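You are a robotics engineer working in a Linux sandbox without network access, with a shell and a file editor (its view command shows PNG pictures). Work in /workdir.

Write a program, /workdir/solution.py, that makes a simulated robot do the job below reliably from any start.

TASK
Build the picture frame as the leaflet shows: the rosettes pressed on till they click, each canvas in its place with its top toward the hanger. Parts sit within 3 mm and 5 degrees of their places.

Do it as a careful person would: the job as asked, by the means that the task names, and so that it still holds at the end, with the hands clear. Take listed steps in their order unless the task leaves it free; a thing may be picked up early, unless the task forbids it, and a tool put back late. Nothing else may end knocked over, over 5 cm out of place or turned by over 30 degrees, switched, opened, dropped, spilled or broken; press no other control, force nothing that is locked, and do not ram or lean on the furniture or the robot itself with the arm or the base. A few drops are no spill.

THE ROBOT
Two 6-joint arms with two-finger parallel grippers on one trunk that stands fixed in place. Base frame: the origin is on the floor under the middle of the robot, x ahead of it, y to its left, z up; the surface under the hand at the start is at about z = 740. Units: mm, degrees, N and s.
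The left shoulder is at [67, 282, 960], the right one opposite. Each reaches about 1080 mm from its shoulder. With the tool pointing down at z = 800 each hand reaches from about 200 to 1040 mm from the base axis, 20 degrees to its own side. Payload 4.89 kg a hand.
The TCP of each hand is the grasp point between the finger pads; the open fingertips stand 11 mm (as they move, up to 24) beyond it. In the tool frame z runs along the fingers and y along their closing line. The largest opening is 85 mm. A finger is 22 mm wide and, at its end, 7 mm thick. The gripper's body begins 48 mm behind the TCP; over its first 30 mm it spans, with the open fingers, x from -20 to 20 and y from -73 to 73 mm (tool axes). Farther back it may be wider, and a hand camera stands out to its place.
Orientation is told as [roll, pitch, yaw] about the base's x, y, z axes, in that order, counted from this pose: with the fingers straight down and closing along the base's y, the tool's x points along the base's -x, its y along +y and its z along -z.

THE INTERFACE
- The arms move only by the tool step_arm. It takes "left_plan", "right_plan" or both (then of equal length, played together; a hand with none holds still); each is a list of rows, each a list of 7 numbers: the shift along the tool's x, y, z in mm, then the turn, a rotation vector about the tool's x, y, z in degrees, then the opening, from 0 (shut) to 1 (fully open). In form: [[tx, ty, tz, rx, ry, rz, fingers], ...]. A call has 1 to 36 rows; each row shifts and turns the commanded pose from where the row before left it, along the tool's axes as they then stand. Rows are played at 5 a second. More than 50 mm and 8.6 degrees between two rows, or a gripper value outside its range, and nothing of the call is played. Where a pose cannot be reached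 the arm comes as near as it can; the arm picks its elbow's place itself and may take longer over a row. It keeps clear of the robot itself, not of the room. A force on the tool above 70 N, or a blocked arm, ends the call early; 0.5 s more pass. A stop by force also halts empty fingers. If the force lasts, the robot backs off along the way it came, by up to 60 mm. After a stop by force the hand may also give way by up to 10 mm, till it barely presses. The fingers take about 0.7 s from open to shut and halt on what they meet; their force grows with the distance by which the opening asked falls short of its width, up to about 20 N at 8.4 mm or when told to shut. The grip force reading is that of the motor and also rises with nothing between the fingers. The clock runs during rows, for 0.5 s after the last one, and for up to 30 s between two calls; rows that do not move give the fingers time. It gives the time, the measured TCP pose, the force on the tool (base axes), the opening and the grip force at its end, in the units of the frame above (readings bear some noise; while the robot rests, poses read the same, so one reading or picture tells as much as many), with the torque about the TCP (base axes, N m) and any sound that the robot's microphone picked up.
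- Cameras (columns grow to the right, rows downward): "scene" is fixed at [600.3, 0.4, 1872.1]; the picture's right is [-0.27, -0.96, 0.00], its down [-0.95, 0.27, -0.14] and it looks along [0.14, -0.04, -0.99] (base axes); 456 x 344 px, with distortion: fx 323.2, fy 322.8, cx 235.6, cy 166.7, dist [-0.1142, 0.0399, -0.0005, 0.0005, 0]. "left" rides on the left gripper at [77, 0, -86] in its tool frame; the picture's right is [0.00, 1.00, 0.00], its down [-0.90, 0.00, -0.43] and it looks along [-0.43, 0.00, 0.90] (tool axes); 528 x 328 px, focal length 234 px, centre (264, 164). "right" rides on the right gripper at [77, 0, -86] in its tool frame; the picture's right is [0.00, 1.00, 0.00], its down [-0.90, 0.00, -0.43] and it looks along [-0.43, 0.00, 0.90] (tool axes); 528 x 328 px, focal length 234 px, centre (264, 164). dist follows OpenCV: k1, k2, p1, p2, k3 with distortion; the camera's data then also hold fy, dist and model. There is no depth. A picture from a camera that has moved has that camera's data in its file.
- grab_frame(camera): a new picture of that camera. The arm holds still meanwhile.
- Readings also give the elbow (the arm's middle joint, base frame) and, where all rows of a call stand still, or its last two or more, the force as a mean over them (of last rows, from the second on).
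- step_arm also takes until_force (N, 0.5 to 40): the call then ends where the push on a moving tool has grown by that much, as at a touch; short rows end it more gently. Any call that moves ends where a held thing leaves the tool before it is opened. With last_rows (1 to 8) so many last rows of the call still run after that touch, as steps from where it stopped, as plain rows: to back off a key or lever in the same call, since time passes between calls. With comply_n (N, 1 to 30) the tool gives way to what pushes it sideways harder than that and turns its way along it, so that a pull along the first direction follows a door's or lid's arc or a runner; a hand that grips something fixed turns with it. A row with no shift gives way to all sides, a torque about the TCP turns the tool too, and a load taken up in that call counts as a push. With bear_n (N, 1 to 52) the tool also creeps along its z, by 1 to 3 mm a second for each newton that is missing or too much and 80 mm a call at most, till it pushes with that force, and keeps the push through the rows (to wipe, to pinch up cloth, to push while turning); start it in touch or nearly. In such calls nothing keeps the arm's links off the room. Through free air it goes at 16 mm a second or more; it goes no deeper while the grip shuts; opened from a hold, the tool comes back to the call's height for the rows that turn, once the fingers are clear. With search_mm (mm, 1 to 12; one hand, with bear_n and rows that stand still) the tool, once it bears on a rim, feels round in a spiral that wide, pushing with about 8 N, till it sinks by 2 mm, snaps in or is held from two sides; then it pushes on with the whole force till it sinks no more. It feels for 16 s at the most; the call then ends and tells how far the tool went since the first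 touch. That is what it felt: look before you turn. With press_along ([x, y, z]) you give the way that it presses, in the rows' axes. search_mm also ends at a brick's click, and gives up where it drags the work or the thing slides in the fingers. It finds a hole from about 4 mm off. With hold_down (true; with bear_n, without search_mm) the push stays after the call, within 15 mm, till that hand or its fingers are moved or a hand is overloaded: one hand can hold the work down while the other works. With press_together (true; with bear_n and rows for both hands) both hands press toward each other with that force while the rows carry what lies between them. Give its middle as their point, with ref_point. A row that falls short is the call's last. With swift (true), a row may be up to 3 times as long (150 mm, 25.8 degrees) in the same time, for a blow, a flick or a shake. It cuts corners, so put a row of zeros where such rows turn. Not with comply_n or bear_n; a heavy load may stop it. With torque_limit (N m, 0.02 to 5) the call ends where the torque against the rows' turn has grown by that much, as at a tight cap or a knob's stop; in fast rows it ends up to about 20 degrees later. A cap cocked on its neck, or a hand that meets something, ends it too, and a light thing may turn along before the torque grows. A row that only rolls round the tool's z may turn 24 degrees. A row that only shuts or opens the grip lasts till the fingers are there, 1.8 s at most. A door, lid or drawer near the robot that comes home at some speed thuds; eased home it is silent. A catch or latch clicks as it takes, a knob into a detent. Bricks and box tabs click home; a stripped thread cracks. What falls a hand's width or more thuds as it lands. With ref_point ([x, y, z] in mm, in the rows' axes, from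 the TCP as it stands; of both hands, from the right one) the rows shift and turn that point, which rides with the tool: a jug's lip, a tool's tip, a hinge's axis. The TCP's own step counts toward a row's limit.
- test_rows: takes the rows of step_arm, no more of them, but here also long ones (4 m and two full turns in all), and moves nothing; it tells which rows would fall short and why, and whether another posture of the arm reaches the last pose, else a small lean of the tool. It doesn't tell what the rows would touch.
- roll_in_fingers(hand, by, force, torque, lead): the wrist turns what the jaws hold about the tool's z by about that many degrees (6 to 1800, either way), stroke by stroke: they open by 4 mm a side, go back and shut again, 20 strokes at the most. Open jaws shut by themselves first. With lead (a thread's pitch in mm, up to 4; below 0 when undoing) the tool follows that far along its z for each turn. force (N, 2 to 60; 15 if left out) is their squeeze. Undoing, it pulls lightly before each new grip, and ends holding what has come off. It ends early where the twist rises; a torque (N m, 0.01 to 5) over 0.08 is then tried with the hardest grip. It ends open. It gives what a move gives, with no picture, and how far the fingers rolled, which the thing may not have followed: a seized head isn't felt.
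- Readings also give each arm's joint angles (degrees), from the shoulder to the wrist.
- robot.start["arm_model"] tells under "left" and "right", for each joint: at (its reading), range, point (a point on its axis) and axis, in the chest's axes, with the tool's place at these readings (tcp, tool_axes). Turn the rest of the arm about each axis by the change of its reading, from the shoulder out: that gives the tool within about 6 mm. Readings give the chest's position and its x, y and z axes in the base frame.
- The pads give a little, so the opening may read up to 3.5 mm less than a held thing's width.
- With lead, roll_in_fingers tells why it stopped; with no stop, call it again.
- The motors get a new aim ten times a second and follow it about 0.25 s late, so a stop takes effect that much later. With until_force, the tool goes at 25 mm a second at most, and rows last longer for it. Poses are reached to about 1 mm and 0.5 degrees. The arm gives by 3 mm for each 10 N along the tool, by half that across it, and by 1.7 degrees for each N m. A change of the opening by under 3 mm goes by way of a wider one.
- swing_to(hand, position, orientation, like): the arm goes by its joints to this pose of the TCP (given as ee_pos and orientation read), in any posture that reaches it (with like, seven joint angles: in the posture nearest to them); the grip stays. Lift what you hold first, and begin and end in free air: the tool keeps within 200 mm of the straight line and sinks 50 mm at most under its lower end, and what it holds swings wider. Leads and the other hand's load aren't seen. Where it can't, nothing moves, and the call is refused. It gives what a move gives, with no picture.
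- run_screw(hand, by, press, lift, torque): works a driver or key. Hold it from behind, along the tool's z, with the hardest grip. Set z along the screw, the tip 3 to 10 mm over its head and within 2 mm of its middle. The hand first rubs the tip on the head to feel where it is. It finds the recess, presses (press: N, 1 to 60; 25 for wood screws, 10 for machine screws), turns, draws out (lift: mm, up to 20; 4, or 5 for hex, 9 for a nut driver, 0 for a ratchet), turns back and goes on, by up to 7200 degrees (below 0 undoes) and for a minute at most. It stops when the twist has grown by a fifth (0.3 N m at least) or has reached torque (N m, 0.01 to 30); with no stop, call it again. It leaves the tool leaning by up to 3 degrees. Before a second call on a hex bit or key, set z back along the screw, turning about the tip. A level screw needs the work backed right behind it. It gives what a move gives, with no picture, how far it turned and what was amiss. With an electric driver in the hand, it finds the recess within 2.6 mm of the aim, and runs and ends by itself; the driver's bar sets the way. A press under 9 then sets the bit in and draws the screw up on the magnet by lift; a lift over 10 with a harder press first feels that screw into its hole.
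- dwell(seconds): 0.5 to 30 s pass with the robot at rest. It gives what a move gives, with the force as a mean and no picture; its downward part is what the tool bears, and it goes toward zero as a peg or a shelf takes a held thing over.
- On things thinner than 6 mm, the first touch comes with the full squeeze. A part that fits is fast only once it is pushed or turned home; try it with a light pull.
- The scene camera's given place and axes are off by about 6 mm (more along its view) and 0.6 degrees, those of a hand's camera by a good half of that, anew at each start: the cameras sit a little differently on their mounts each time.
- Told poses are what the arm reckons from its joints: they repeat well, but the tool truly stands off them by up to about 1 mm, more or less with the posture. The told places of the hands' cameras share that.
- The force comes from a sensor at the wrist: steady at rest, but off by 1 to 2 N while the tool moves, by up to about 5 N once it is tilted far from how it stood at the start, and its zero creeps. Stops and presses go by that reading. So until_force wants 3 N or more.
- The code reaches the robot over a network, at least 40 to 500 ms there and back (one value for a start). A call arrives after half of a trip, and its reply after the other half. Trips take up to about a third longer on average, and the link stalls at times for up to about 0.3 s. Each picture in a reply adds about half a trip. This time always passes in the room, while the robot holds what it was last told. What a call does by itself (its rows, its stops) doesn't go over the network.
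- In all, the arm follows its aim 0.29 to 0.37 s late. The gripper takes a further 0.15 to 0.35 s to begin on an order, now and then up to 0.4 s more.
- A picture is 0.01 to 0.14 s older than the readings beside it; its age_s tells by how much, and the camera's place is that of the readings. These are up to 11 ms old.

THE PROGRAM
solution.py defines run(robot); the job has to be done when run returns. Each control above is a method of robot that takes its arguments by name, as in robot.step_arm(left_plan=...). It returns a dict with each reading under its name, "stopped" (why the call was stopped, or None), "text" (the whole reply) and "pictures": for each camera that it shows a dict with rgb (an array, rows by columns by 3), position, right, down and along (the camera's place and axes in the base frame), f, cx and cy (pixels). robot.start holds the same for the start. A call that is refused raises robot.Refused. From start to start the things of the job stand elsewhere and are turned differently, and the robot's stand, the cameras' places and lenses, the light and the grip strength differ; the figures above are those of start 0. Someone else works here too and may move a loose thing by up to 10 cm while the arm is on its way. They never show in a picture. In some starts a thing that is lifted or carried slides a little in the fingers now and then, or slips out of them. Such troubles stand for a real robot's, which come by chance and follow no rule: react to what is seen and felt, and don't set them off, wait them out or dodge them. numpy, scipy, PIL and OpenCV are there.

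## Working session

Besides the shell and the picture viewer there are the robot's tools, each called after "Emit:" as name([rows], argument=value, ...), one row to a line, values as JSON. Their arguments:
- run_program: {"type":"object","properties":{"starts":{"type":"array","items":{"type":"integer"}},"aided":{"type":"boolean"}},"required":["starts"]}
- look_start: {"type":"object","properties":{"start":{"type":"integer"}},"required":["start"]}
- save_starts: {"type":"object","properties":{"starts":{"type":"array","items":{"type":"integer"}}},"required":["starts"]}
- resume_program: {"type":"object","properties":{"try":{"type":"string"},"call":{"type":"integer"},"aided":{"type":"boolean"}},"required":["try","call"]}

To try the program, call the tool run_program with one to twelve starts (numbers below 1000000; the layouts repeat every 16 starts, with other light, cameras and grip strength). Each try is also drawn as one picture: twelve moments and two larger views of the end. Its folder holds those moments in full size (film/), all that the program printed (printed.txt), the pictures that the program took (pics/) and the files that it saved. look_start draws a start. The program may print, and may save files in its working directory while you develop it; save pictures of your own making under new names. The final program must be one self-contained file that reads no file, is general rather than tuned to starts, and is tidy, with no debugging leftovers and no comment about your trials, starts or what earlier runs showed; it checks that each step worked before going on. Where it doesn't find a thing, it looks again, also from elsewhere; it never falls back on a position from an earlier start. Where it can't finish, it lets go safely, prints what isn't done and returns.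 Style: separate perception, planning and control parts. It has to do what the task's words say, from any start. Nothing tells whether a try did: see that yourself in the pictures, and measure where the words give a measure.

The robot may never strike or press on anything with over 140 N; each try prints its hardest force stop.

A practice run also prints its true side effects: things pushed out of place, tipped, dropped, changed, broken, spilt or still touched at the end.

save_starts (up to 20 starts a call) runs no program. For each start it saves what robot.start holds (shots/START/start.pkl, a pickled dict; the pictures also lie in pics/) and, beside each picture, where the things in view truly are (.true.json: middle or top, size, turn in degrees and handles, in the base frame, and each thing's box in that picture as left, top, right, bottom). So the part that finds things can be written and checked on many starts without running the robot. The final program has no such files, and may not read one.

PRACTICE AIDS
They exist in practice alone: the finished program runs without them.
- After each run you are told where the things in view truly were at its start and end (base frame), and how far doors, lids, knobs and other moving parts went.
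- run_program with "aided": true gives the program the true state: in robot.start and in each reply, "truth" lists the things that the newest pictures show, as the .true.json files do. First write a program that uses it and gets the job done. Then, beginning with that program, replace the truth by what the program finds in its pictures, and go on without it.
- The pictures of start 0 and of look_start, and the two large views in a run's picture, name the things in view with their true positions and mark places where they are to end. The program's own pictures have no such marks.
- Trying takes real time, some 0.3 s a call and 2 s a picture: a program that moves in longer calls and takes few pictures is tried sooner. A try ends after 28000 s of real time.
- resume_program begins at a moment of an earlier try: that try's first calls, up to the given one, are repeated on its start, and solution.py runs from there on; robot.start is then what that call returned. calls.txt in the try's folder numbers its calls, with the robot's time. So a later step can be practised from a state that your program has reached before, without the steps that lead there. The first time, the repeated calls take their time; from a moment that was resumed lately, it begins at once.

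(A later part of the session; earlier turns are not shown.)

Emit:
run_program(starts=[236,237,238,239,240,241,242,243,244,245,246,247])

```text
start 236: the program ran to its end; ended at 727 s after 365 calls; force stops 0; side effects: none; picture: runs/033_start236/film.png
truly, at the start (base frame, mm): backing board middle [866.0, 43.0, 754.0], turned -89.0 degrees; long frame rail middle [652.0, 0.0, 747.0], turned -93.0 degrees; short frame rail middle [871.0, -146.0, 747.0], turned -10.0 degrees; long frame rail middle [718.0, 18.0, 747.0], turned -96.0 degrees; short frame rail middle [932.0, -208.0, 747.0], turned -5.0 degrees; long divider middle [1004.0, 120.0, 746.0], turned -92.0 degrees; short divider middle [809.0, -276.0, 746.0], turned 79.0 degrees; short divider middle [904.0, -297.0, 746.0], turned 135.0 degrees; small hill canvas middle [844.0, 439.0, 749.0], turned 63.0 degrees; small palm canvas middle [916.0, 260.0, 749.0], turned 95.0 degrees; small sunflower canvas middle [836.0, 284.0, 749.0], turned -68.0 degrees; small harbour canvas middle [955.0, 405.0, 749.0], turned 34.0 degrees; small cat canvas middle [700.0, 394.0, 749.0], turned -90.0 degrees; small poppy canvas middle [693.0, 263.0, 749.0], turned 100.0 degrees; corner rosette middle [850.0, -435.0, 747.0], turned 44.0 degrees; corner rosette middle [729.0, -163.0, 747.0], turned 52.0 degrees
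truly, at the end (base frame, mm): backing board middle [864.0, 44.0, 754.0], turned -89.0 degrees; long frame rail middle [921.0, 45.0, 755.0], turned 91.0 degrees; short frame rail middle [850.0, 171.0, 755.0], turned 1.0 degrees; long frame rail middle [785.0, 42.0, 755.0], turned 91.0 degrees; short frame rail middle [856.0, -84.0, 755.0], turned 1.0 degrees; long divider middle [853.0, 45.0, 754.0], turned -89.0 degrees; short divider middle [852.0, 84.0, 754.0], turned 1.0 degrees; short divider middle [854.0, 4.0, 754.0], turned 1.0 degrees; small hill canvas middle [881.0, 125.0, 760.0], turned -89.0 degrees; small palm canvas middle [884.0, 46.0, 760.0], turned -88.0 degrees; small sunflower canvas middle [885.0, -34.0, 760.0], turned -88.0 degrees; small harbour canvas middle [820.0, 124.0, 760.0], turned -89.0 degrees; small cat canvas middle [823.0, 44.0, 760.0], turned -89.0 degrees; small poppy canvas middle [824.0, -36.0, 760.0], turned -89.0 degrees; corner rosette middle [924.0, -82.0, 769.0], turned -43.0 degrees; corner rosette middle [918.0, 172.0, 769.0], turned -43.0 degrees
the frame is built

start 237: the program ran to its end; ended at 805 s after 366 calls; force stops 0; side effects: none; picture: runs/033_start237/film.png
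truly, at the start (base frame, mm): backing board middle [869.0, -20.0, 754.0], turned -90.0 degrees; long frame rail middle [661.0, -32.0, 747.0], turned -88.0 degrees; short frame rail middle [925.0, -211.0, 747.0], turned 1.0 degrees; long frame rail middle [741.0, -26.0, 747.0], turned -87.0 degrees; short frame rail middle [875.0, -293.0, 747.0], turned 6.0 degrees; long divider middle [1007.0, -3.0, 746.0], turned 88.0 degrees; short divider middle [960.0, -408.0, 746.0], turned -17.0 degrees; short divider middle [768.0, -372.0, 746.0], turned 91.0 degrees; small hill canvas middle [701.0, 398.0, 749.0], turned -107.0 degrees; small palm canvas middle [817.0, 317.0, 749.0], turned -8.0 degrees; small sunflower canvas middle [834.0, 468.0, 749.0], turned 121.0 degrees; small harbour canvas middle [927.0, 359.0, 749.0], turned 179.0 degrees; small cat canvas middle [883.0, 202.0, 749.0], turned -2.0 degrees; small poppy canvas middle [987.0, 192.0, 749.0], turned 156.0 degrees; corner rosette middle [691.0, -354.0, 747.0], turned -23.0 degrees; corner rosette middle [673.0, -211.0, 747.0], turned 50.0 degrees
truly, at the end (base frame, mm): backing board middle [870.0, -22.0, 754.0], turned -90.0 degrees; long frame rail middle [927.0, -23.0, 755.0], turned 90.0 degrees; short frame rail middle [859.0, -150.0, 755.0], turned 0.0 degrees; long frame rail middle [791.0, -22.0, 755.0], turned 90.0 degrees; short frame rail middle [860.0, 105.0, 755.0], turned 180.0 degrees; long divider middle [860.0, -21.0, 754.0], turned -90.0 degrees; short divider middle [860.0, 18.0, 754.0], turned 0.0 degrees; short divider middle [860.0, -61.0, 754.0], turned 0.0 degrees; small hill canvas middle [890.0, 58.0, 760.0], turned -90.0 degrees; small palm canvas middle [889.0,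 -22.0, 760.0], turned -90.0 degrees; small sunflower canvas middle [890.0, -102.0, 760.0], turned -90.0 degrees; small harbour canvas middle [828.0, 58.0, 760.0], turned -90.0 degrees; small cat canvas middle [828.0, -22.0, 760.0], turned -90.0 degrees; small poppy canvas middle [829.0, -101.0, 760.0], turned -90.0 degrees; corner rosette middle [792.0, 105.0, 769.0], turned -135.0 degrees; corner rosette middle [927.0, 105.0, 769.0], turned -44.0 degrees
the frame is built

start 238: the program ran to its end; ended at 951 s after 457 calls; force stops 0; side effects: none; picture: runs/033_start238/film.png
truly, at the start (base frame, mm): backing board middle [851.0, 86.0, 754.0], turned -91.0 degrees; long frame rail middle [656.0, 85.0, 747.0], turned -94.0 degrees; short frame rail middle [822.0, -112.0, 747.0], turned -7.0 degrees; long frame rail middle [720.0, 86.0, 747.0], turned -93.0 degrees; short frame rail middle [817.0, -361.0, 747.0], turned 149.0 degrees; long divider middle [979.0, 156.0, 746.0], turned -96.0 degrees; short divider middle [1025.0, 27.0, 746.0], turned 95.0 degrees; short divider middle [698.0, -155.0, 746.0], turned -85.0 degrees; small hill canvas middle [843.0, 452.0, 749.0], turned 105.0 degrees; small palm canvas middle [711.0, 297.0, 749.0], turned 149.0 degrees; small sunflower canvas middle [963.0, 504.0, 749.0], turned 21.0 degrees; small harbour canvas middle [961.0, 354.0, 749.0], turned -14.0 degrees; small cat canvas middle [687.0, 440.0, 749.0], turned 139.0 degrees; small poppy canvas middle [830.0, 333.0, 749.0], turned 13.0 degrees; corner rosette middle [951.0, -123.0, 747.0], turned 65.0 degrees; corner rosette middle [748.0, -225.0, 747.0], turned 98.0 degrees
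truly, at the end (base frame, mm): backing board middle [863.0, 154.0, 754.0], turned -90.0 degrees; long frame rail middle [784.0, 155.0, 755.0], turned 90.0 degrees; short frame rail middle [853.0, 282.0, 755.0], turned 180.0 degrees; long frame rail middle [920.0, 154.0, 755.0], turned 90.0 degrees; short frame rail middle [851.0, 27.0, 755.0], turned 0.0 degrees; long divider middle [853.0, 156.0, 754.0], turned -90.0 degrees; short divider middle [853.0, 195.0, 755.0], turned 180.0 degrees; short divider middle [853.0, 115.0, 755.0], turned 180.0 degrees; small hill canvas middle [883.0, 234.0, 760.0], turned -90.0 degrees; small palm canvas middle [883.0, 156.0, 760.0], turned -90.0 degrees; small sunflower canvas middle [883.0, 76.0, 760.0], turned -90.0 degrees; small harbour canvas middle [822.0, 235.0, 760.0], turned -90.0 degrees; small cat canvas middle [822.0, 156.0, 760.0], turned -91.0 degrees; small poppy canvas middle [821.0, 76.0, 760.0], turned -91.0 degrees; corner rosette middle [784.0, 27.0, 769.0], turned -1.0 degrees; corner rosette middle [785.0, 282.0, 769.0], turned 44.0 degrees
the right camera's views of the board do not agree
the right arm was stopped: stopped in row 7 (right hand): the held thing left the tool; the commanded pose is now the measured one
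the fingers did not get round the poppy canvas
the fingers did not get round the poppy canvas
the fingers did not get round the poppy canvas
the frame is built

start 239: the program ran to its end; ended at 708 s after 348 calls; force stops 0; side effects: none; picture: runs/033_start239/film.png
truly, at the start (base frame, mm): backing board middle [850.0, -48.0, 754.0], turned 87.0 degrees; long frame rail middle [667.0, -120.0, 747.0], turned -85.0 degrees; short frame rail middle [806.0, -243.0, 747.0], turned 4.0 degrees; long frame rail middle [721.0, -50.0, 747.0], turned -90.0 degrees; short frame rail middle [823.0, -302.0, 747.0], turned 169.0 degrees; long divider middle [1008.0, -27.0, 746.0], turned -108.0 degrees; short divider middle [886.0, -369.0, 746.0], turned -17.0 degrees; short divider middle [976.0, -278.0, 746.0], turned -51.0 degrees; small hill canvas middle [1047.0, 282.0, 749.0], turned -100.0 degrees; small palm canvas middle [821.0, 176.0, 749.0], turned 176.0 degrees; small sunflower canvas middle [864.0, 382.0, 749.0], turned -44.0 degrees; small harbour canvas middle [708.0, 353.0, 749.0], turned -110.0 degrees; small cat canvas middle [725.0, 182.0, 749.0], turned -155.0 degrees; small poppy canvas middle [925.0, 240.0, 749.0], turned 133.0 degrees; corner rosette middle [702.0, -299.0, 747.0], turned -136.0 degrees; corner rosette middle [764.0, -374.0, 747.0], turned 25.0 degrees
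truly, at the end (base frame, mm): backing board middle [849.0, -48.0, 754.0], turned 87.0 degrees; long frame rail middle [928.0, -53.0, 755.0], turned -93.0 degrees; short frame rail middle [867.0, 79.0, 755.0], turned 177.0 degrees; long frame rail middle [792.0, -45.0, 755.0], turned -93.0 degrees; short frame rail middle [853.0, -176.0, 755.0], turned 177.0 degrees; long divider middle [860.0, -49.0, 754.0], turned -93.0 degrees; short divider middle [857.0, -88.0, 754.0], turned -3.0 degrees; short divider middle [861.0, -10.0, 754.0], turned -3.0 degrees; small hill canvas middle [825.0, -128.0, 760.0], turned 87.0 degrees; small palm canvas middle [828.0, -48.0, 760.0], turned 87.0 degrees; small sunflower canvas middle [833.0, 33.0, 760.0], turned 87.0 degrees; small harbour canvas middle [885.0, -131.0, 760.0], turned 87.0 degrees; small cat canvas middle [889.0, -50.0, 760.0], turned 87.0 degrees; small poppy canvas middle [893.0, 28.0, 760.0], turned 87.0 degrees; corner rosette middle [934.0, 75.0, 769.0], turned -137.0 degrees; corner rosette middle [785.0, -172.0, 769.0], turned 88.0 degrees
the frame is built

start 240: the program ran to its end; ended at 848 s after 405 calls; force stops 0; side effects: none; picture: runs/033_start240/film.png
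truly, at the start (base frame, mm): backing board middle [906.0, -50.0, 754.0], turned -90.0 degrees; long frame rail middle [715.0, -81.0, 747.0], turned -85.0 degrees; short frame rail middle [936.0, -232.0, 747.0], turned 2.0 degrees; long frame rail middle [782.0, -15.0, 747.0], turned -89.0 degrees; short frame rail middle [917.0, -326.0, 747.0], turned -41.0 degrees; long divider middle [1041.0, 38.0, 746.0], turned -86.0 degrees; short divider middle [751.0, -367.0, 746.0], turned -122.0 degrees; short divider middle [716.0, -512.0, 746.0], turned 74.0 degrees; small hill canvas middle [751.0, 299.0, 749.0], turned -105.0 degrees; small palm canvas middle [982.0, 162.0, 749.0], turned 88.0 degrees; small sunflower canvas middle [1008.0, 365.0, 749.0], turned -40.0 degrees; small harbour canvas middle [726.0, 188.0, 749.0], turned 136.0 degrees; small cat canvas middle [867.0, 262.0, 749.0], turned 4.0 degrees; small poppy canvas middle [891.0, 165.0, 749.0], turned 132.0 degrees; corner rosette middle [787.0, -267.0, 747.0], turned -52.0 degrees; corner rosette middle [975.0, -495.0, 747.0], turned 52.0 degrees
truly, at the end (base frame, mm): backing board middle [905.0, -50.0, 754.0], turned -90.0 degrees; long frame rail middle [825.0, -50.0, 755.0], turned 90.0 degrees; short frame rail middle [894.0, -177.0, 755.0], turned 0.0 degrees; long frame rail middle [961.0, -49.0, 755.0], turned -90.0 degrees; short frame rail middle [893.0, 78.0, 755.0], turned 0.0 degrees; long divider middle [893.0, -50.0, 754.0], turned -90.0 degrees; short divider middle [893.0, -9.0, 754.0], turned -180.0 degrees; short divider middle [893.0, -90.0, 754.0], turned 0.0 degrees; small hill canvas middle [923.0, 30.0, 760.0], turned -90.0 degrees; small palm canvas middle [924.0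, -50.0, 760.0], turned -90.0 degrees; small sunflower canvas middle [924.0, -129.0, 760.0], turned -90.0 degrees; small harbour canvas middle [862.0, 30.0, 760.0], turned -90.0 degrees; small cat canvas middle [862.0, -49.0, 760.0], turned -90.0 degrees; small poppy canvas middle [862.0, -130.0, 760.0], turned -90.0 degrees; corner rosette middle [825.0, 77.0, 769.0], turned -135.0 degrees; corner rosette middle [962.0, -177.0, 769.0], turned 90.0 degrees
the frame is built

start 241: the program ran to its end; ended at 724 s after 359 calls; force stops 0; side effects: none; picture: runs/033_start241/film.png
truly, at the start (base frame, mm): backing board middle [856.0, 8.0, 754.0], turned -90.0 degrees; long frame rail middle [669.0, -48.0, 747.0], turned 85.0 degrees; short frame rail middle [862.0, -206.0, 747.0], turned 4.0 degrees; long frame rail middle [731.0, 2.0, 747.0], turned -90.0 degrees; short frame rail middle [879.0, -260.0, 747.0], turned 0.0 degrees; long divider middle [994.0, -16.0, 746.0], turned -97.0 degrees; short divider middle [840.0, -318.0, 746.0], turned 8.0 degrees; short divider middle [756.0, -431.0, 746.0], turned -149.0 degrees; small hill canvas middle [785.0, 301.0, 749.0], turned -58.0 degrees; small palm canvas middle [942.0, 194.0, 749.0], turned -1.0 degrees; small sunflower canvas middle [890.0, 307.0, 749.0], turned -156.0 degrees; small harbour canvas middle [863.0, 406.0, 749.0], turned -60.0 degrees; small cat canvas middle [675.0, 379.0, 749.0], turned 8.0 degrees; small poppy canvas middle [685.0, 215.0, 749.0], turned -70.0 degrees; corner rosette middle [1105.0, -207.0, 747.0], turned 145.0 degrees; corner rosette middle [726.0, -190.0, 747.0], turned 39.0 degrees
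truly, at the end (base frame, mm): backing board middle [855.0, 8.0, 754.0], turned -90.0 degrees; long frame rail middle [912.0, 8.0, 755.0], turned -90.0 degrees; short frame rail middle [844.0, -120.0, 755.0], turned 0.0 degrees; long frame rail middle [776.0, 9.0, 755.0], turned 90.0 degrees; short frame rail middle [845.0, 136.0, 755.0], turned 180.0 degrees; long divider middle [844.0, 9.0, 754.0], turned -90.0 degrees; short divider middle [844.0, -31.0, 754.0], turned 180.0 degrees; short divider middle [844.0, 49.0, 754.0], turned 180.0 degrees; small hill canvas middle [875.0, 89.0, 760.0], turned -90.0 degrees; small palm canvas middle [875.0, 8.0, 760.0], turned -90.0 degrees; small sunflower canvas middle [873.0, -72.0, 760.0], turned -91.0 degrees; small harbour canvas middle [814.0, 90.0, 760.0], turned -90.0 degrees; small cat canvas middle [814.0, 9.0, 760.0], turned -90.0 degrees; small poppy canvas middle [813.0, -72.0, 760.0], turned -90.0 degrees; corner rosette middle [913.0, 135.0, 769.0], turned -136.0 degrees; corner rosette middle [778.0, 136.0, 769.0], turned -47.0 degrees
the frame is built

start 242: the program ran to its end; ended at 799 s after 395 calls; force stops 0; side effects: none; picture: runs/033_start242/film.png
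truly, at the start (base frame, mm): backing board middle [852.0, 106.0, 754.0], turned -90.0 degrees; long frame rail middle [665.0, 85.0, 747.0], turned -93.0 degrees; short frame rail middle [881.0, -140.0, 747.0], turned 6.0 degrees; long frame rail middle [727.0, 122.0, 747.0], turned -93.0 degrees; short frame rail middle [727.0, -410.0, 747.0], turned 74.0 degrees; long divider middle [989.0, 73.0, 746.0], turned 84.0 degrees; short divider middle [891.0, -336.0, 746.0], turned -83.0 degrees; short divider middle [735.0, -131.0, 746.0], turned -46.0 degrees; small hill canvas middle [811.0, 348.0, 749.0], turned 177.0 degrees; small palm canvas middle [665.0, 379.0, 749.0], turned 138.0 degrees; small sunflower canvas middle [930.0, 570.0, 749.0], turned -14.0 degrees; small harbour canvas middle [1057.0, 356.0, 749.0], turned 168.0 degrees; small cat canvas middle [950.0, 424.0, 749.0], turned -115.0 degrees; small poppy canvas middle [738.0, 563.0, 749.0], turned 119.0 degrees; corner rosette middle [740.0, -234.0, 747.0], turned -95.0 degrees; corner rosette middle [762.0, -290.0, 747.0], turned 101.0 degrees
truly, at the end (base frame, mm): backing board middle [853.0, 106.0, 754.0], turned -90.0 degrees; long frame rail middle [774.0, 105.0, 755.0], turned 90.0 degrees; short frame rail middle [841.0, 234.0, 755.0], turned 0.0 degrees; long frame rail middle [910.0, 107.0, 755.0], turned 90.0 degrees; short frame rail middle [843.0, -21.0, 755.0], turned 0.0 degrees; long divider middle [842.0, 105.0, 754.0], turned 90.0 degrees; short divider middle [842.0, 66.0, 754.0], turned -180.0 degrees; short divider middle [842.0, 145.0, 754.0], turned -180.0 degrees; small hill canvas middle [873.0, 187.0, 760.0], turned -90.0 degrees; small palm canvas middle [873.0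, 106.0, 760.0], turned -90.0 degrees; small sunflower canvas middle [872.0, 27.0, 760.0], turned -90.0 degrees; small harbour canvas middle [811.0, 185.0, 760.0], turned -90.0 degrees; small cat canvas middle [812.0, 106.0, 760.0], turned -90.0 degrees; small poppy canvas middle [812.0, 27.0, 760.0], turned -90.0 degrees; corner rosette middle [773.0, 233.0, 769.0], turned -136.0 degrees; corner rosette middle [775.0, -22.0, 769.0], turned 0.0 degrees
the frame is built

start 243: the program ran to its end; ended at 993 s after 427 calls; force stops 0; side effects: none; picture: runs/033_start243/film.png
truly, at the start (base frame, mm): backing board middle [856.0, 0.0, 754.0], turned -90.0 degrees; long frame rail middle [663.0, -31.0, 747.0], turned -89.0 degrees; short frame rail middle [963.0, -204.0, 747.0], turned 1.0 degrees; long frame rail middle [728.0, -1.0, 747.0], turned -93.0 degrees; short frame rail middle [917.0, -283.0, 747.0], turned -18.0 degrees; long divider middle [1003.0, 22.0, 746.0], turned 89.0 degrees; short divider middle [1027.0, -372.0, 746.0], turned -180.0 degrees; short divider middle [702.0, -369.0, 746.0], turned 158.0 degrees; small hill canvas middle [940.0, 283.0, 749.0], turned 121.0 degrees; small palm canvas middle [713.0, 198.0, 749.0], turned 105.0 degrees; small sunflower canvas middle [706.0, 359.0, 749.0], turned -96.0 degrees; small harbour canvas middle [906.0, 191.0, 749.0], turned -16.0 degrees; small cat canvas middle [802.0, 422.0, 749.0], turned 26.0 degrees; small poppy canvas middle [815.0, 215.0, 749.0], turned 88.0 degrees; corner rosette middle [674.0, -459.0, 747.0], turned -123.0 degrees; corner rosette middle [809.0, -229.0, 747.0], turned -160.0 degrees
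truly, at the end (base frame, mm): backing board middle [842.0, -2.0, 754.0], turned -95.0 degrees; long frame rail middle [899.0, -6.0, 755.0], turned 85.0 degrees; short frame rail middle [821.0, -128.0, 755.0], turned -4.0 degrees; long frame rail middle [763.0, 5.0, 755.0], turned 85.0 degrees; short frame rail middle [842.0, 126.0, 755.0], turned -5.0 degrees; long divider middle [831.0, 0.0, 754.0], turned 85.0 degrees; short divider middle [834.0, 40.0, 755.0], turned 175.0 degrees; short divider middle [828.0, -40.0, 755.0], turned -5.0 degrees; small hill canvas middle [868.0, 77.0, 760.0], turned -95.0 degrees; small palm canvas middle [862.0, -2.0, 760.0], turned -95.0 degrees; small sunflower canvas middle [855.0, -81.0, 760.0], turned -94.0 degrees; small harbour canvas middle [807.0, 82.0, 760.0], turned -95.0 degrees; small cat canvas middle [800.0, 3.0, 760.0], turned -95.0 degrees; small poppy canvas middle [794.0, -77.0, 760.0], turned -95.0 degrees; corner rosette middle [753.0, -123.0, 769.0], turned 129.0 degrees; corner rosette middle [909.0, 120.0, 769.0], turned 40.0 degrees
the short rail is not where it was
the right arm was stopped: stopped in row 18 (right hand): the held thing left the tool; the commanded pose is now the measured one
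the frame is built

start 244: the program ran to its end; ended at 827 s after 396 calls; force stops 0; side effects: none; picture: runs/033_start244/film.png
truly, at the start (base frame, mm): backing board middle [848.0, -100.0, 754.0], turned -88.0 degrees; long frame rail middle [657.0, -103.0, 747.0], turned -87.0 degrees; short frame rail middle [839.0, -368.0, 747.0], turned 68.0 degrees; long frame rail middle [712.0, -62.0, 747.0], turned -93.0 degrees; short frame rail middle [1033.0, -357.0, 747.0], turned -93.0 degrees; long divider middle [1000.0, -66.0, 746.0], turned -78.0 degrees; short divider middle [746.0, -580.0, 746.0], turned -53.0 degrees; short divider middle [947.0, -328.0, 746.0], turned 105.0 degrees; small hill canvas middle [810.0, 282.0, 749.0], turned 126.0 degrees; small palm canvas middle [754.0, 159.0, 749.0], turned 78.0 degrees; small sunflower canvas middle [974.0, 319.0, 749.0], turned 78.0 degrees; small harbour canvas middle [892.0, 129.0, 749.0], turned -125.0 degrees; small cat canvas middle [700.0, 301.0, 749.0], turned 140.0 degrees; small poppy canvas middle [995.0, 122.0, 749.0], turned -130.0 degrees; corner rosette middle [975.0, -513.0, 747.0], turned 110.0 degrees; corner rosette middle [864.0, -529.0, 747.0], turned 160.0 degrees
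truly, at the end (base frame, mm): backing board middle [849.0, -101.0, 754.0], turned -88.0 degrees; long frame rail middle [770.0, -103.0, 755.0], turned 92.0 degrees; short frame rail middle [842.0, -229.0, 755.0], turned 2.0 degrees; long frame rail middle [906.0, -98.0, 755.0], turned 92.0 degrees; short frame rail middle [833.0, 27.0, 755.0], turned -178.0 degrees; long divider middle [837.0, -100.0, 754.0], turned -88.0 degrees; short divider middle [839.0, -140.0, 755.0], turned -178.0 degrees; short divider middle [836.0, -60.0, 755.0], turned 2.0 degrees; small hill canvas middle [865.0, -20.0, 760.0], turned -88.0 degrees; small palm canvas middle [869.0, -98.0, 760.0], turned -88.0 degrees; small sunflower canvas middle [870.0, -178.0, 760.0], turned -88.0 degrees; small harbour canvas middle [804.0, -22.0, 760.0], turned -88.0 degrees; small cat canvas middle [807.0, -100.0, 760.0], turned -88.0 degrees; small poppy canvas middle [809.0, -182.0, 760.0], turned -88.0 degrees; corner rosette middle [901.0, 29.0, 769.0], turned 178.0 degrees; corner rosette middle [909.0, -226.0, 769.0], turned 46.0 degrees
the frame is built

start 245: the program ran to its end; ended at 812 s after 397 calls; force stops 0; side effects: none; picture: runs/033_start245/film.png
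truly, at the start (base frame, mm): backing board middle [844.0, -28.0, 754.0], turned -88.0 degrees; long frame rail middle [651.0, -118.0, 747.0], turned -89.0 degrees; short frame rail middle [699.0, -363.0, 747.0], turned 71.0 degrees; long frame rail middle [707.0, -58.0, 747.0], turned -89.0 degrees; short frame rail middle [885.0, -279.0, 747.0], turned -12.0 degrees; long divider middle [990.0, -104.0, 746.0], turned 81.0 degrees; short divider middle [1019.0, -302.0, 746.0], turned 108.0 degrees; short divider middle [1006.0, -440.0, 746.0], turned 80.0 degrees; small hill canvas middle [925.0, 383.0, 749.0], turned 161.0 degrees; small palm canvas middle [663.0, 145.0, 749.0], turned 11.0 degrees; small sunflower canvas middle [990.0, 135.0, 749.0], turned -94.0 degrees; small harbour canvas middle [961.0, 280.0, 749.0], turned -91.0 degrees; small cat canvas middle [876.0, 201.0, 749.0], turned 110.0 degrees; small poppy canvas middle [693.0, 259.0, 749.0], turned 151.0 degrees; corner rosette middle [773.0, -401.0, 747.0], turned 89.0 degrees; corner rosette middle [768.0, -543.0, 747.0], turned -170.0 degrees
truly, at the end (base frame, mm): backing board middle [845.0, -28.0, 754.0], turned -88.0 degrees; long frame rail middle [902.0, -26.0, 755.0], turned 92.0 degrees; short frame rail middle [830.0, 100.0, 755.0], turned 2.0 degrees; long frame rail middle [766.0, -30.0, 755.0], turned 92.0 degrees; short frame rail middle [838.0, -155.0, 755.0], turned -178.0 degrees; long divider middle [833.0, -27.0, 754.0], turned 92.0 degrees; short divider middle [832.0, 13.0, 754.0], turned -178.0 degrees; short divider middle [835.0, -67.0, 754.0], turned 2.0 degrees; small hill canvas middle [862.0, 54.0, 760.0], turned -88.0 degrees; small palm canvas middle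 [864.0, -25.0, 760.0], turned -88.0 degrees; small sunflower canvas middle [865.0, -107.0, 760.0], turned -88.0 degrees; small harbour canvas middle [800.0, 51.0, 760.0], turned -88.0 degrees; small cat canvas middle [802.0, -27.0, 760.0], turned -88.0 degrees; small poppy canvas middle [805.0, -107.0, 760.0], turned -88.0 degrees; corner rosette middle [770.0, -157.0, 769.0], turned 2.0 degrees; corner rosette middle [905.0, -153.0, 769.0], turned 92.0 degrees
the frame is built

start 246: the program ran to its end; ended at 926 s after 430 calls; force stops 0; side effects: none; picture: runs/033_start246/film.png
truly, at the start (base frame, mm): backing board middle [846.0, 27.0, 754.0], turned -90.0 degrees; long frame rail middle [656.0, -35.0, 747.0], turned -88.0 degrees; short frame rail middle [854.0, -178.0, 747.0], turned 13.0 degrees; long frame rail middle [715.0, -6.0, 747.0], turned -95.0 degrees; short frame rail middle [799.0, -269.0, 747.0], turned -1.0 degrees; long divider middle [980.0, -6.0, 746.0], turned -85.0 degrees; short divider middle [1000.0, -358.0, 746.0], turned -178.0 degrees; short divider middle [836.0, -484.0, 746.0], turned -178.0 degrees; small hill canvas middle [761.0, 264.0, 749.0], turned -174.0 degrees; small palm canvas middle [998.0, 225.0, 749.0], turned 88.0 degrees; small sunflower canvas middle [946.0, 370.0, 749.0], turned -106.0 degrees; small harbour canvas middle [921.0, 239.0, 749.0], turned -99.0 degrees; small cat canvas middle [714.0, 391.0, 749.0], turned 4.0 degrees; small poppy canvas middle [839.0, 369.0, 749.0], turned -154.0 degrees; corner rosette middle [961.0, -409.0, 747.0], turned 149.0 degrees; corner rosette middle [820.0, -393.0, 747.0], turned 56.0 degrees
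truly, at the end (base frame, mm): backing board middle [844.0, 28.0, 754.0], turned -90.0 degrees; long frame rail middle [901.0, 28.0, 755.0], turned 90.0 degrees; short frame rail middle [834.0, -100.0, 755.0], turned 0.0 degrees; long frame rail middle [765.0, 28.0, 755.0], turned 90.0 degrees; short frame rail middle [832.0, 156.0, 755.0], turned -180.0 degrees; long divider middle [833.0, 29.0, 754.0], turned -90.0 degrees; short divider middle [832.0, 69.0, 754.0], turned -180.0 degrees; short divider middle [833.0, -11.0, 754.0], turned -180.0 degrees; small hill canvas middle [862.0, 110.0, 760.0], turned -90.0 degrees; small palm canvas middle [862.0, 29.0, 760.0], turned -90.0 degrees; small sunflower canvas middle [864.0, -50.0, 760.0], turned -90.0 degrees; small harbour canvas middle [801.0, 109.0, 760.0], turned -90.0 degrees; small cat canvas middle [802.0, 30.0, 760.0], turned -90.0 degrees; small poppy canvas middle [803.0, -51.0, 760.0], turned -90.0 degrees; corner rosette middle [901.0, -99.0, 769.0], turned 44.0 degrees; corner rosette middle [765.0, 155.0, 769.0], turned -45.0 degrees
the long divider does not go in
the frame is built

start 247: the program ran to its end; ended at 920 s after 382 calls; force stops 0; side effects: none; picture: runs/033_start247/film.png
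truly, at the start (base frame, mm): backing board middle [872.0, -45.0, 754.0], turned -89.0 degrees; long frame rail middle [649.0, -69.0, 747.0], turned -93.0 degrees; short frame rail middle [1044.0, -230.0, 747.0], turned 94.0 degrees; long frame rail middle [734.0, -76.0, 747.0], turned -87.0 degrees; short frame rail middle [708.0, -497.0, 747.0], turned 130.0 degrees; long divider middle [1012.0, -16.0, 746.0], turned -93.0 degrees; short divider middle [1015.0, -404.0, 746.0], turned -152.0 degrees; short divider middle [888.0, -473.0, 746.0], turned 0.0 degrees; small hill canvas middle [852.0, 420.0, 749.0], turned -51.0 degrees; small palm canvas middle [678.0, 151.0, 749.0], turned -142.0 degrees; small sunflower canvas middle [1010.0, 364.0, 749.0], turned -61.0 degrees; small harbour canvas middle [904.0, 197.0, 749.0], turned -93.0 degrees; small cat canvas middle [788.0, 318.0, 749.0], turned -120.0 degrees; small poppy canvas middle [800.0, 179.0, 749.0], turned 42.0 degrees; corner rosette middle [909.0, -293.0, 747.0], turned 9.0 degrees; corner rosette middle [710.0, -381.0, 747.0], turned -136.0 degrees
truly, at the end (base frame, mm): backing board middle [870.0, -46.0, 754.0], turned -90.0 degrees; long frame rail middle [791.0, -46.0, 755.0], turned 90.0 degrees; short frame rail middle [857.0, 82.0, 755.0], turned -180.0 degrees; long frame rail middle [927.0, -46.0, 755.0], turned 90.0 degrees; short frame rail middle [860.0, -173.0, 755.0], turned 1.0 degrees; long divider middle [858.0, -45.0, 754.0], turned 90.0 degrees; short divider middle [858.0, -5.0, 754.0], turned -180.0 degrees; short divider middle [858.0, -85.0, 754.0], turned 0.0 degrees; small hill canvas middle [888.0, 34.0, 760.0], turned -90.0 degrees; small palm canvas middle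 [888.0, -44.0, 760.0], turned -90.0 degrees; small sunflower canvas middle [888.0, -124.0, 760.0], turned -89.0 degrees; small harbour canvas middle [827.0, 34.0, 760.0], turned -90.0 degrees; small cat canvas middle [828.0, -45.0, 760.0], turned -90.0 degrees; small poppy canvas middle [829.0, -125.0, 760.0], turned -90.0 degrees; corner rosette middle [927.0, -173.0, 769.0], turned -45.0 degrees; corner rosette middle [792.0, -174.0, 769.0], turned 135.0 degrees
the frame is built
```

```bash
cd /workdir && cat tmp/chk.py && cat tmp/ends.py && cat > tmp/r033.txt <<'EOF'
236 864 44 -89 921 45 785 42 850 171 856 -84 853 45 852 84 854 4 881 125 884 46 885 -34 820 124 823 44 824 -36
237 870 -22 -90 927 -23 791 -22 859 -150 860 105 860 -21 860 18 860 -61 890 58 889 -22 890 -102 828 58 828 -22 829 -101
238 863 154 -90 784 155 920 154 853 282 851 27 853 156 853 195 853 115 883 234 883 156 883 76 822 235 822 156 821 76
239 849 -48 87 928 -53 792 -45 867 79 853 -176 860 -49 857 -88 861 -10 825 -128 828 -48 833 33 885 -131 889 -50 893 28
240 905 -50 -90 825 -50 961 -49 894 -177 893 78 893 -50 893 -9 893 -90 923 30 924 -50 924 -129 862 30 862 -49 862 -130
241 855 8 -90 912 8 776 9 844 -120 845 136 844 9 844 -31 844 49 875 89 875 8 873 -72 814 90 814 9 813 -72
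242 853 106 -90 774 105 910 107 841 234 843 -21 842 105 842 66 842 145 873 187 873 106 872 27 811 185 812 106 812 27
243 842 -2 -95 899 -6 763 5 821 -128 842 126 831 0 834 40 828 -40 868 77 862 -2 855 -81 807 82 800 3 794 -77
244 849 -101 -88 770 -103 906 -98 842 -229 833 27 837 -100 839 -140 836 -60 865 -20 869 -98 870 -178 804 -22 807 -100 809 -182
245 845 -28 -88 902 -26 766 -30 830 100 838 -155 833 -27 832 13 835 -67 862 54 864 -25 865 -107 800 51 802 -27 805 -107
246 844 28 -90 901 28 765 28 834 -100 832 156 833 29 832 69 833 -11 862 110 862 29 864 -50 801 109 802 30 803 -51
247 870 -46 -90 791 -46 927 -46 857 82 860 -173 858 -45 858 -5 858 -85 888 34 888 -44 888 -124 827 34 828 -45 829 -125
EOF
python3 tmp/chk.py tmp/r033.txt; python3 tmp/ends.py 033 tmp/r033.txt
```

```text
"""rows: start | board x y yaw | 2 long rails, 2 short rails, long div, 2 short divs, 6 canvases (x y each) [z extra ignored]"""
import sys,numpy as np
sys.path.insert(0,'/workdir'); from sol import *
np.set_printoptions(precision=1,suppress=True,linewidth=200)
K=[LONG_RAIL]*2+[SHORT_RAIL]*2+[LONG_DIVIDER]+[SHORT_DIVIDER]*2+[CANVASES[m] for m in 'hill palm sunflower harbour cat poppy'.split()]
allo=[]
for line in open(sys.argv[1]):
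    v=np.array(line.split(),float); n,(x,y,yaw),P=int(v[0]),v[1:4],v[4:].reshape(-1,2)
    B=level(x,y,0,yaw)@level(0,-11.5,0); loc=apply(inverse(B),np.c_[P,0*P[:,0]])[:,:2]
    seats=np.array([min((s.seat[:2,3] for s in SLOTS if s.kind is k),key=lambda s:np.linalg.norm(s-p)) for k,p in zip(K,loc)])
    def res(a): return (apply(inverse(level(a[0],a[1],0,a[2])),np.c_[loc,0*loc[:,0]])[:,:2]-seats)
    a=least_squares(lambda a:np.r_[res(a)[:4].ravel()/0.45,a[:2]/0.3,a[2]/0.3],np.zeros(3)).x   # takes the rounding out of the board's pose
    o=res(a); allo.append(o); d=np.hypot(*o.T)
    print(n,'worst %.1f'%d.max(),K[d.argmax()].name,'| raw %.1f'%np.hypot(*(loc-seats).T).max(),'| spine',o[4],'short',o[5:7,0],'canvas x',o[7:,0],'y',o[7:,1])
print('mean',np.mean(allo,0)[4:].T)
import sys,glob,json,numpy as np,cv2
run=sys.argv[1]; rows={int(l.split()[0]):np.array(l.split(),float) for l in open(sys.argv[2])}
tiles=[]
for n,v in rows.items():
    x,y,yaw=v[1:4]; a=np.radians(yaw); ex=np.array([np.cos(a),np.sin(a),0]); ey=np.array([-np.sin(a),np.cos(a),0])
    c=np.array([x,y,765.])-11.5*ey
    u,w=np.meshgrid(np.arange(-160,160,.75),np.arange(115,-100,-.75))
    P=c+u[...,None]*ex+w[...,None]*ey
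    best=None
    for f in sorted(glob.glob(f'runs/{run}_start{n}/pics/*.json'))[-6:]:
        if 'scene' in f or 'true' in f: continue
        d=json.load(open(f)); Q=P-np.array(d['position']); z=Q@np.array(d['along'])
        px=(Q@np.array(d['right']))/z*d['f']+d['cx']; py=(Q@np.array(d['down']))/z*d['f']+d['cy']
        im=cv2.imread(f.replace('.json','.png')); H,W=im.shape[:2]
        ins=((px>0)&(px<W)&(py>0)&(py<H*.72)).mean()
        if best is None or ins>=best[0]: best=(ins,cv2.remap(im,px.astype('f4'),py.astype('f4'),cv2.INTER_CUBIC),f)
    t=best[1]; cv2.putText(t,f'{n} {best[2].split("/")[-1][:-5]}',(4,14),0,.45,(0,255,255),1); tiles.append(t)
while len(tiles)%3: tiles.append(0*tiles[0])
cv2.imwrite('tmp/ends.png',np.vstack([np.hstack(tiles[i:i+3]) for i in range(0,len(tiles),3)]))
236 worst 2.2 palm canvas | raw 2.4 | spine [-1.4  0.2] short [-0.6 -0.2] canvas x [-1.  -1.7 -1.4 -1.4 -1.1 -0.8] y [ 0.1  1.4  0.6 -1.2  0.  -0.7]
237 worst 1.7 long divider | raw 1.8 | spine [-1.3  1. ] short [-0.5 -1.2] canvas x [-0.7 -0.4 -0.1 -0.5 -0.2 -0.9] y [ 0.9  0.2  1.5 -1.4 -1.1  0.2]
238 worst 2.4 sunflower canvas | raw 2.6 | spine [-1.7  1.2] short [-0.8 -0.5] canvas x [-0.2 -1.9 -1.6 -0.8 -1.5 -1.2] y [ 0.8  1.3  1.8 -0.5  0.  -0.5]
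239 worst 2.6 palm canvas | raw 2.8 | spine [-0.3  0.2] short [ 0.4 -1.2] canvas x [-1.4 -1.1  0.4 -1.1  0.3 -1.3] y [0.9 2.3 1.8 0.5 1.  1.3]
240 worst 1.9 poppy canvas | raw 1.9 | spine [ 0.3 -0.3] short [-0.8  0.5] canvas x [ 0.1  0.4 -0.3 -0.1 -0.8  0.5] y [ 0.1  0.8  0.5 -1.2 -1.5 -1.8]
241 worst 2.1 harbour canvas | raw 2.3 | spine [-0.8  0. ] short [-0.7 -1. ] canvas x [-1.3  0.   0.3 -2.  -0.7  0.6] y [ 0.8  1.2 -0.5 -0.5 -0.1 -0.8]
242 worst 2.2 hill canvas | raw 2.1 | spine [1.2 0.2] short [0.3 1. ] canvas x [-0.9  0.4 -0.3  0.6 -0.1 -0.8] y [ 2.   1.3 -0.3 -0.3  0.  -0.6]
243 worst 1.9 sunflower canvas | raw 2.6 | spine [-0.8 -0.1] short [-1.1 -0.6] canvas x [-0.9 -1.4 -1.8 -0.9 -1.3 -0.7] y [ 0.6  1.1  0.7 -0.9 -1.4 -0.7]
244 worst 2.4 palm canvas | raw 2.9 | spine [-1.  -0.6] short [-0.8 -1.2] canvas x [-0.3 -1.9 -1.6 -0.4 -2.1  0.3] y [ 0.3  1.6 -0.3 -1.  -0.8 -1.7]
245 worst 2.8 cat canvas | raw 3.0 | spine [-1.  -0.8] short [-1.2 -0.8] canvas x [-1.4 -2.   0.3 -0.3 -2.  -1.6] y [ 0.9  0.4 -1.2 -1.5 -1.9 -1.4]
246 worst 2.4 cat canvas | raw 2.4 | spine [-1.   0.2] short [-1.2 -0.8] canvas x [-2.1 -0.8 -1.5 -1.5 -2.2 -0.9] y [-0.2 -0.7  0.9 -1.5 -1.  -0.4]
247 worst 1.7 sunflower canvas | raw 2.0 | spine [-0.8 -0.7] short [-1.  -0.7] canvas x [ 0.1 -1.6 -1.3 -0.4 -1.1 -0.8] y [ 0.1 -0.5 -1.1 -1.2 -0.8 -0.4]
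mean [[-0.7 -0.7 -0.6 -0.8 -1.  -0.7 -0.7 -1.1 -0.6]
 [ 0.   0.1  0.3  0.6  0.9  0.4 -0.9 -0.6 -0.6]]
```

View /workdir/tmp/ends.png

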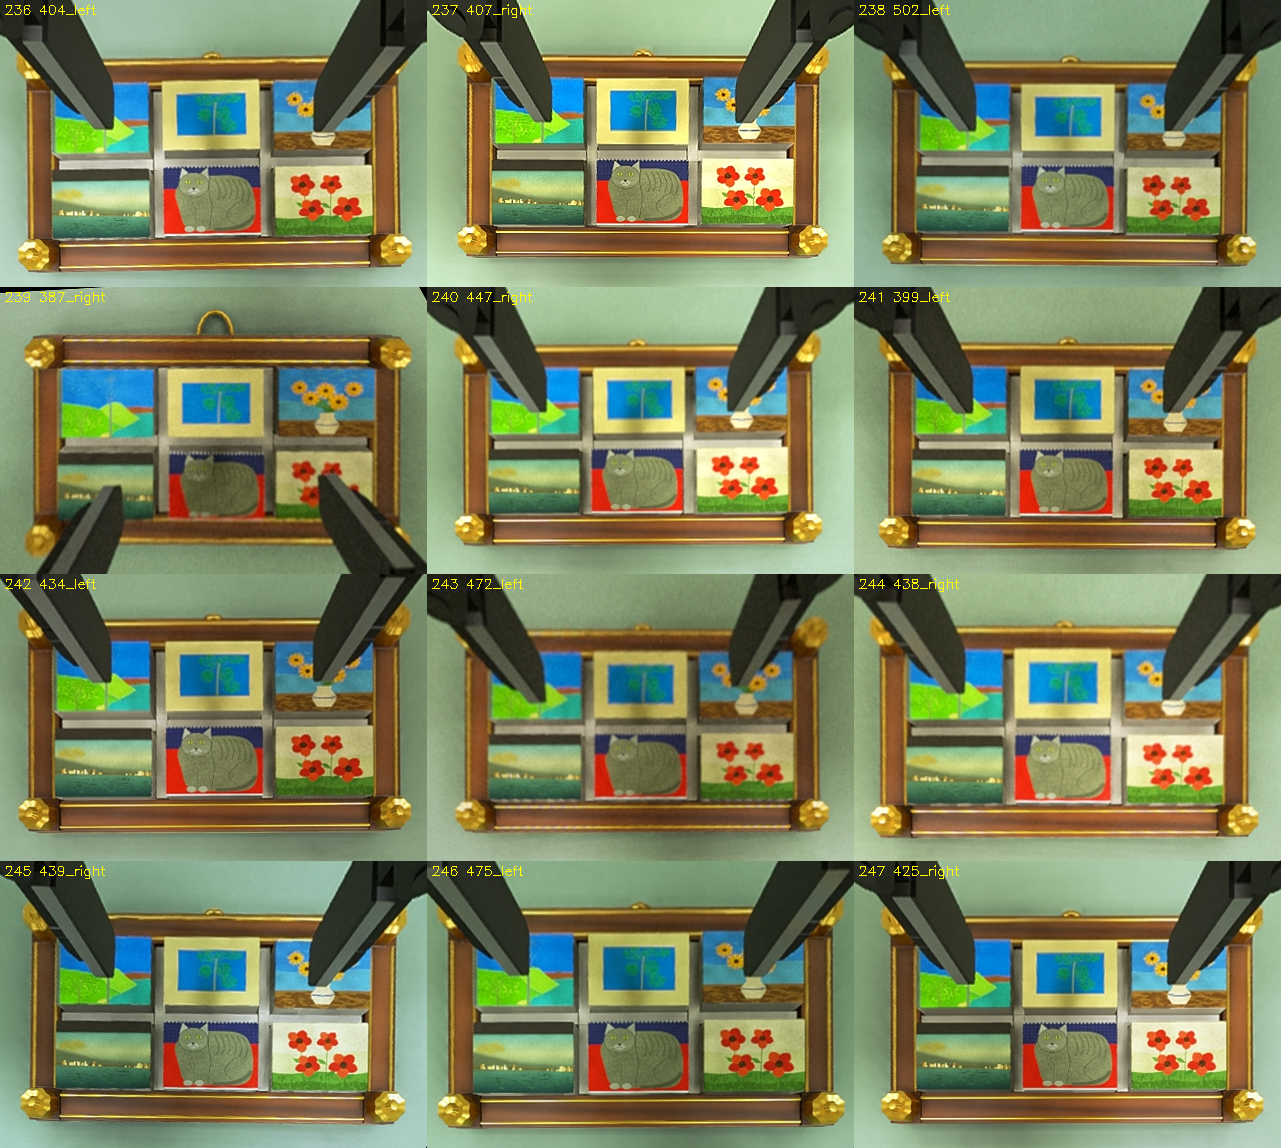

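View /workdir/runs/033_start238/film.png

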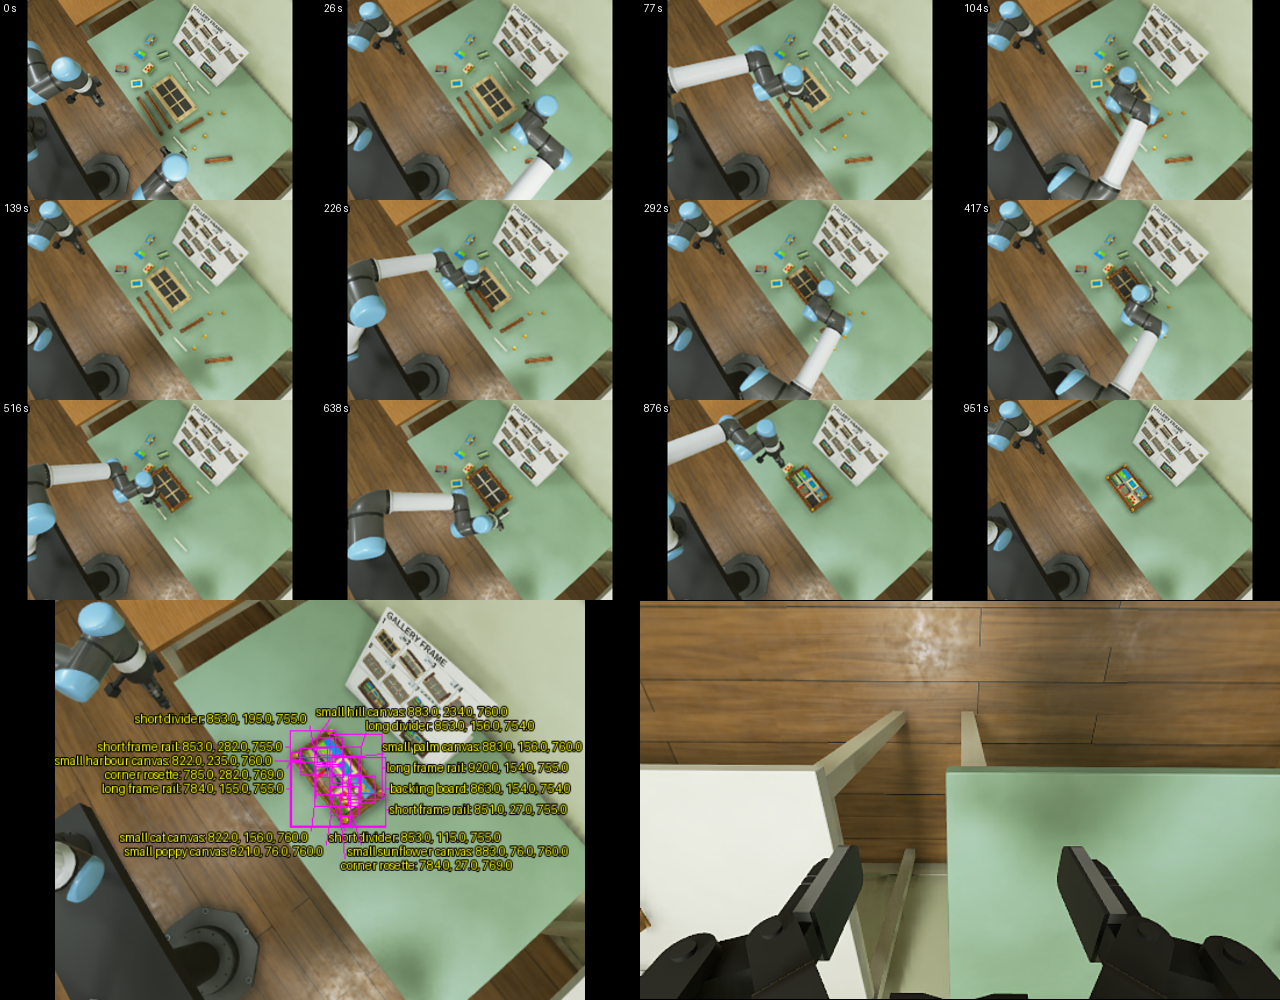

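View /workdir/runs/033_start243/film.png

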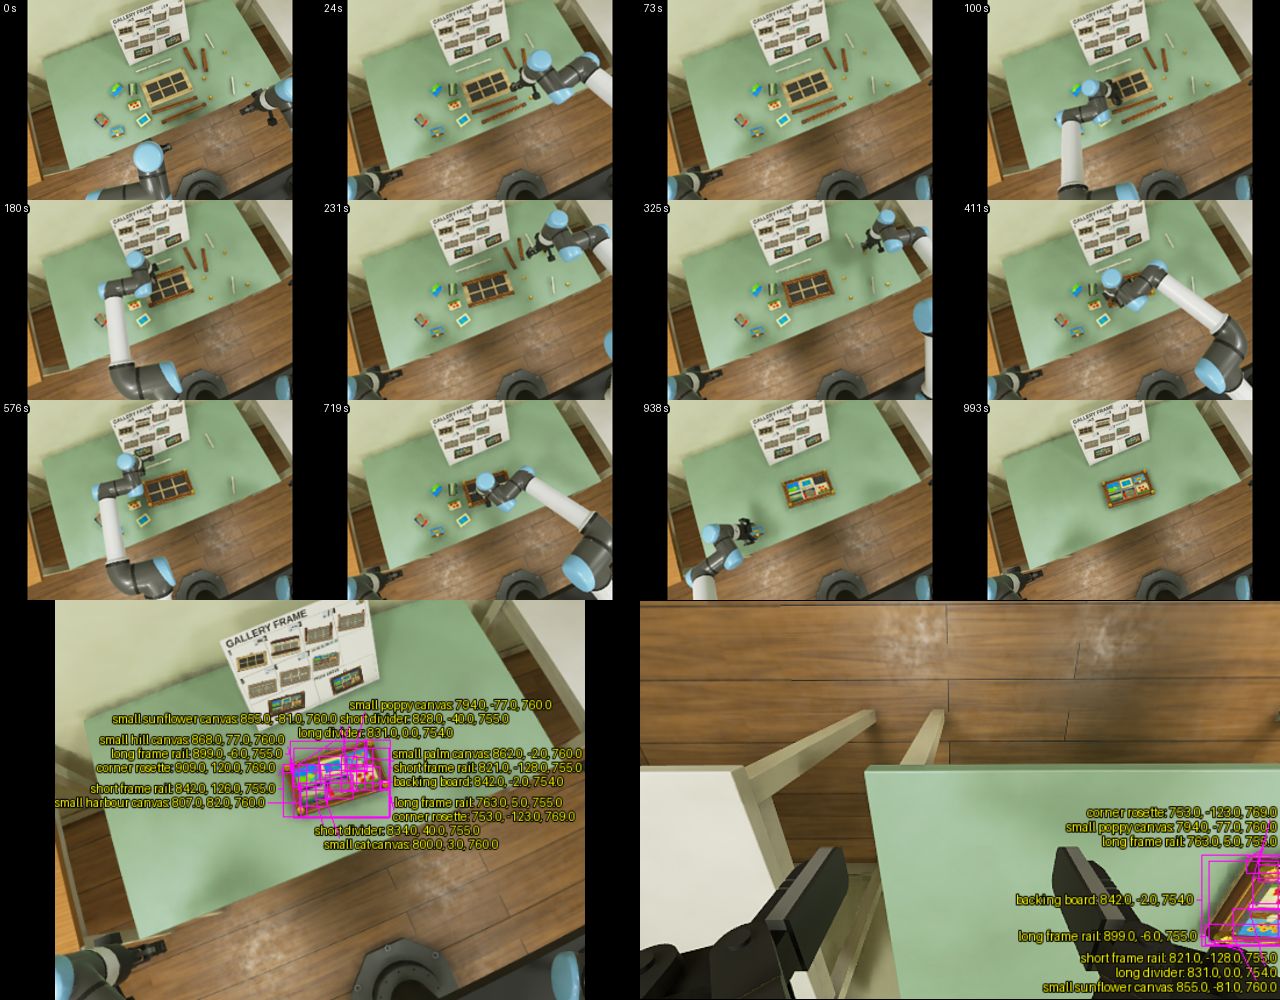

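```bash
cd /workdir && ls runs/033_start243 && head -5 runs/033_start243/calls.txt | cut -c1-300; for n in 236 237 238 239 240 241 242 243 244 245 246 247; do echo -n "$n clicks: "; grep -ci click runs/033_start$n/calls.txt | tr '\n' ' '; echo -n " thuds: "; grep -ci thud runs/033_start$n/calls.txt; done; grep -n -i "left the tool\|thud" runs/033_start2{38,43}/calls.txt | cut -c1-260; cat runs/033_start243/printed.txt | cut -c1-200 | tail -5; sed -n 1,40p tmp/rp.py
```

```text
calls.txt
film
film.png
pics
printed.txt
solution.py
1 2.7 s step_arm
2 5.4 s step_arm
3 5.8 s grab_frame
4 8.6 s step_arm
5 8.8 s grab_frame
236 clicks: 0  thuds: 0
237 clicks: 0  thuds: 0
238 clicks: 0  thuds: 0
239 clicks: 0  thuds: 0
240 clicks: 0  thuds: 0
241 clicks: 0  thuds: 0
242 clicks: 0  thuds: 0
243 clicks: 0  thuds: 0
244 clicks: 0  thuds: 0
245 clicks: 0  thuds: 0
246 clicks: 0  thuds: 0
247 clicks: 0  thuds: 0
the short rail is not where it was
the right arm was stopped: stopped in row 18 (right hand): the held thing left the tool; the commanded pose is now the measured one
the frame is built
"""replay helpers for clean runs: views from pics/*.json"""
import sys,json,glob,numpy as np,cv2
sys.path.insert(0,'/workdir'); from sol import *
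np.set_printoptions(precision=2,suppress=True,linewidth=200)
def picture(d,n):
    f=glob.glob(f'/workdir/runs/{d}/pics/{n:03d}_*.json'); f=[x for x in f if 'true' not in x][0]
    p=json.load(open(f)); p['rgb']=cv2.imread(f[:-5]+'.png')[...,::-1].copy(); return p,f.split('_')[-1][:-5]
def view(d,n,cams,gap=85):
    p,name=picture(d,n)
    axes=Rotation.from_matrix(np.c_[p['right'],p['down'],p['along']]).as_matrix()@CAMERA_MOUNT[:3,:3].T
    return View(p,cams[name],np.array(p['position'])-axes@CAMERA_MOUNT[:3,3],gap)
def numbers(d): return sorted({int(f.split('/')[-1][:3]) for f in glob.glob(f'/workdir/runs/{d}/pics/*.png')}-{0})
def ready(d,skip=0):
    cams={k:Camera(CAMERA_MOUNT) for k in ('left','right')}; N=numbers(d)[skip:]
    V=[view(d,n,cams) for n in N[:8]]; m=TableMap(V)
    board=detect(m,V,{BOARD:1},m.top)[0].place; rest=[view(d,n,cams) for n in N[8:24]]
    close=[]
    for name in ('right','left'):
        own=[v for v in rest if v.camera is cams[name] and v.gap==85][:8]; b=calibrate(own,board); close+=own
        if b is not None: board=b
    board=board@level(0,0,0,0 if hanger_side(close,board)>0 else 180)
    return cams,V,Layout(board,TableMap(V))
def show(p): return f'{p.kind.name} {p.place[:2,3].round()} {yaw_of(p.place):.0f} s={p.score:.2f}'
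```

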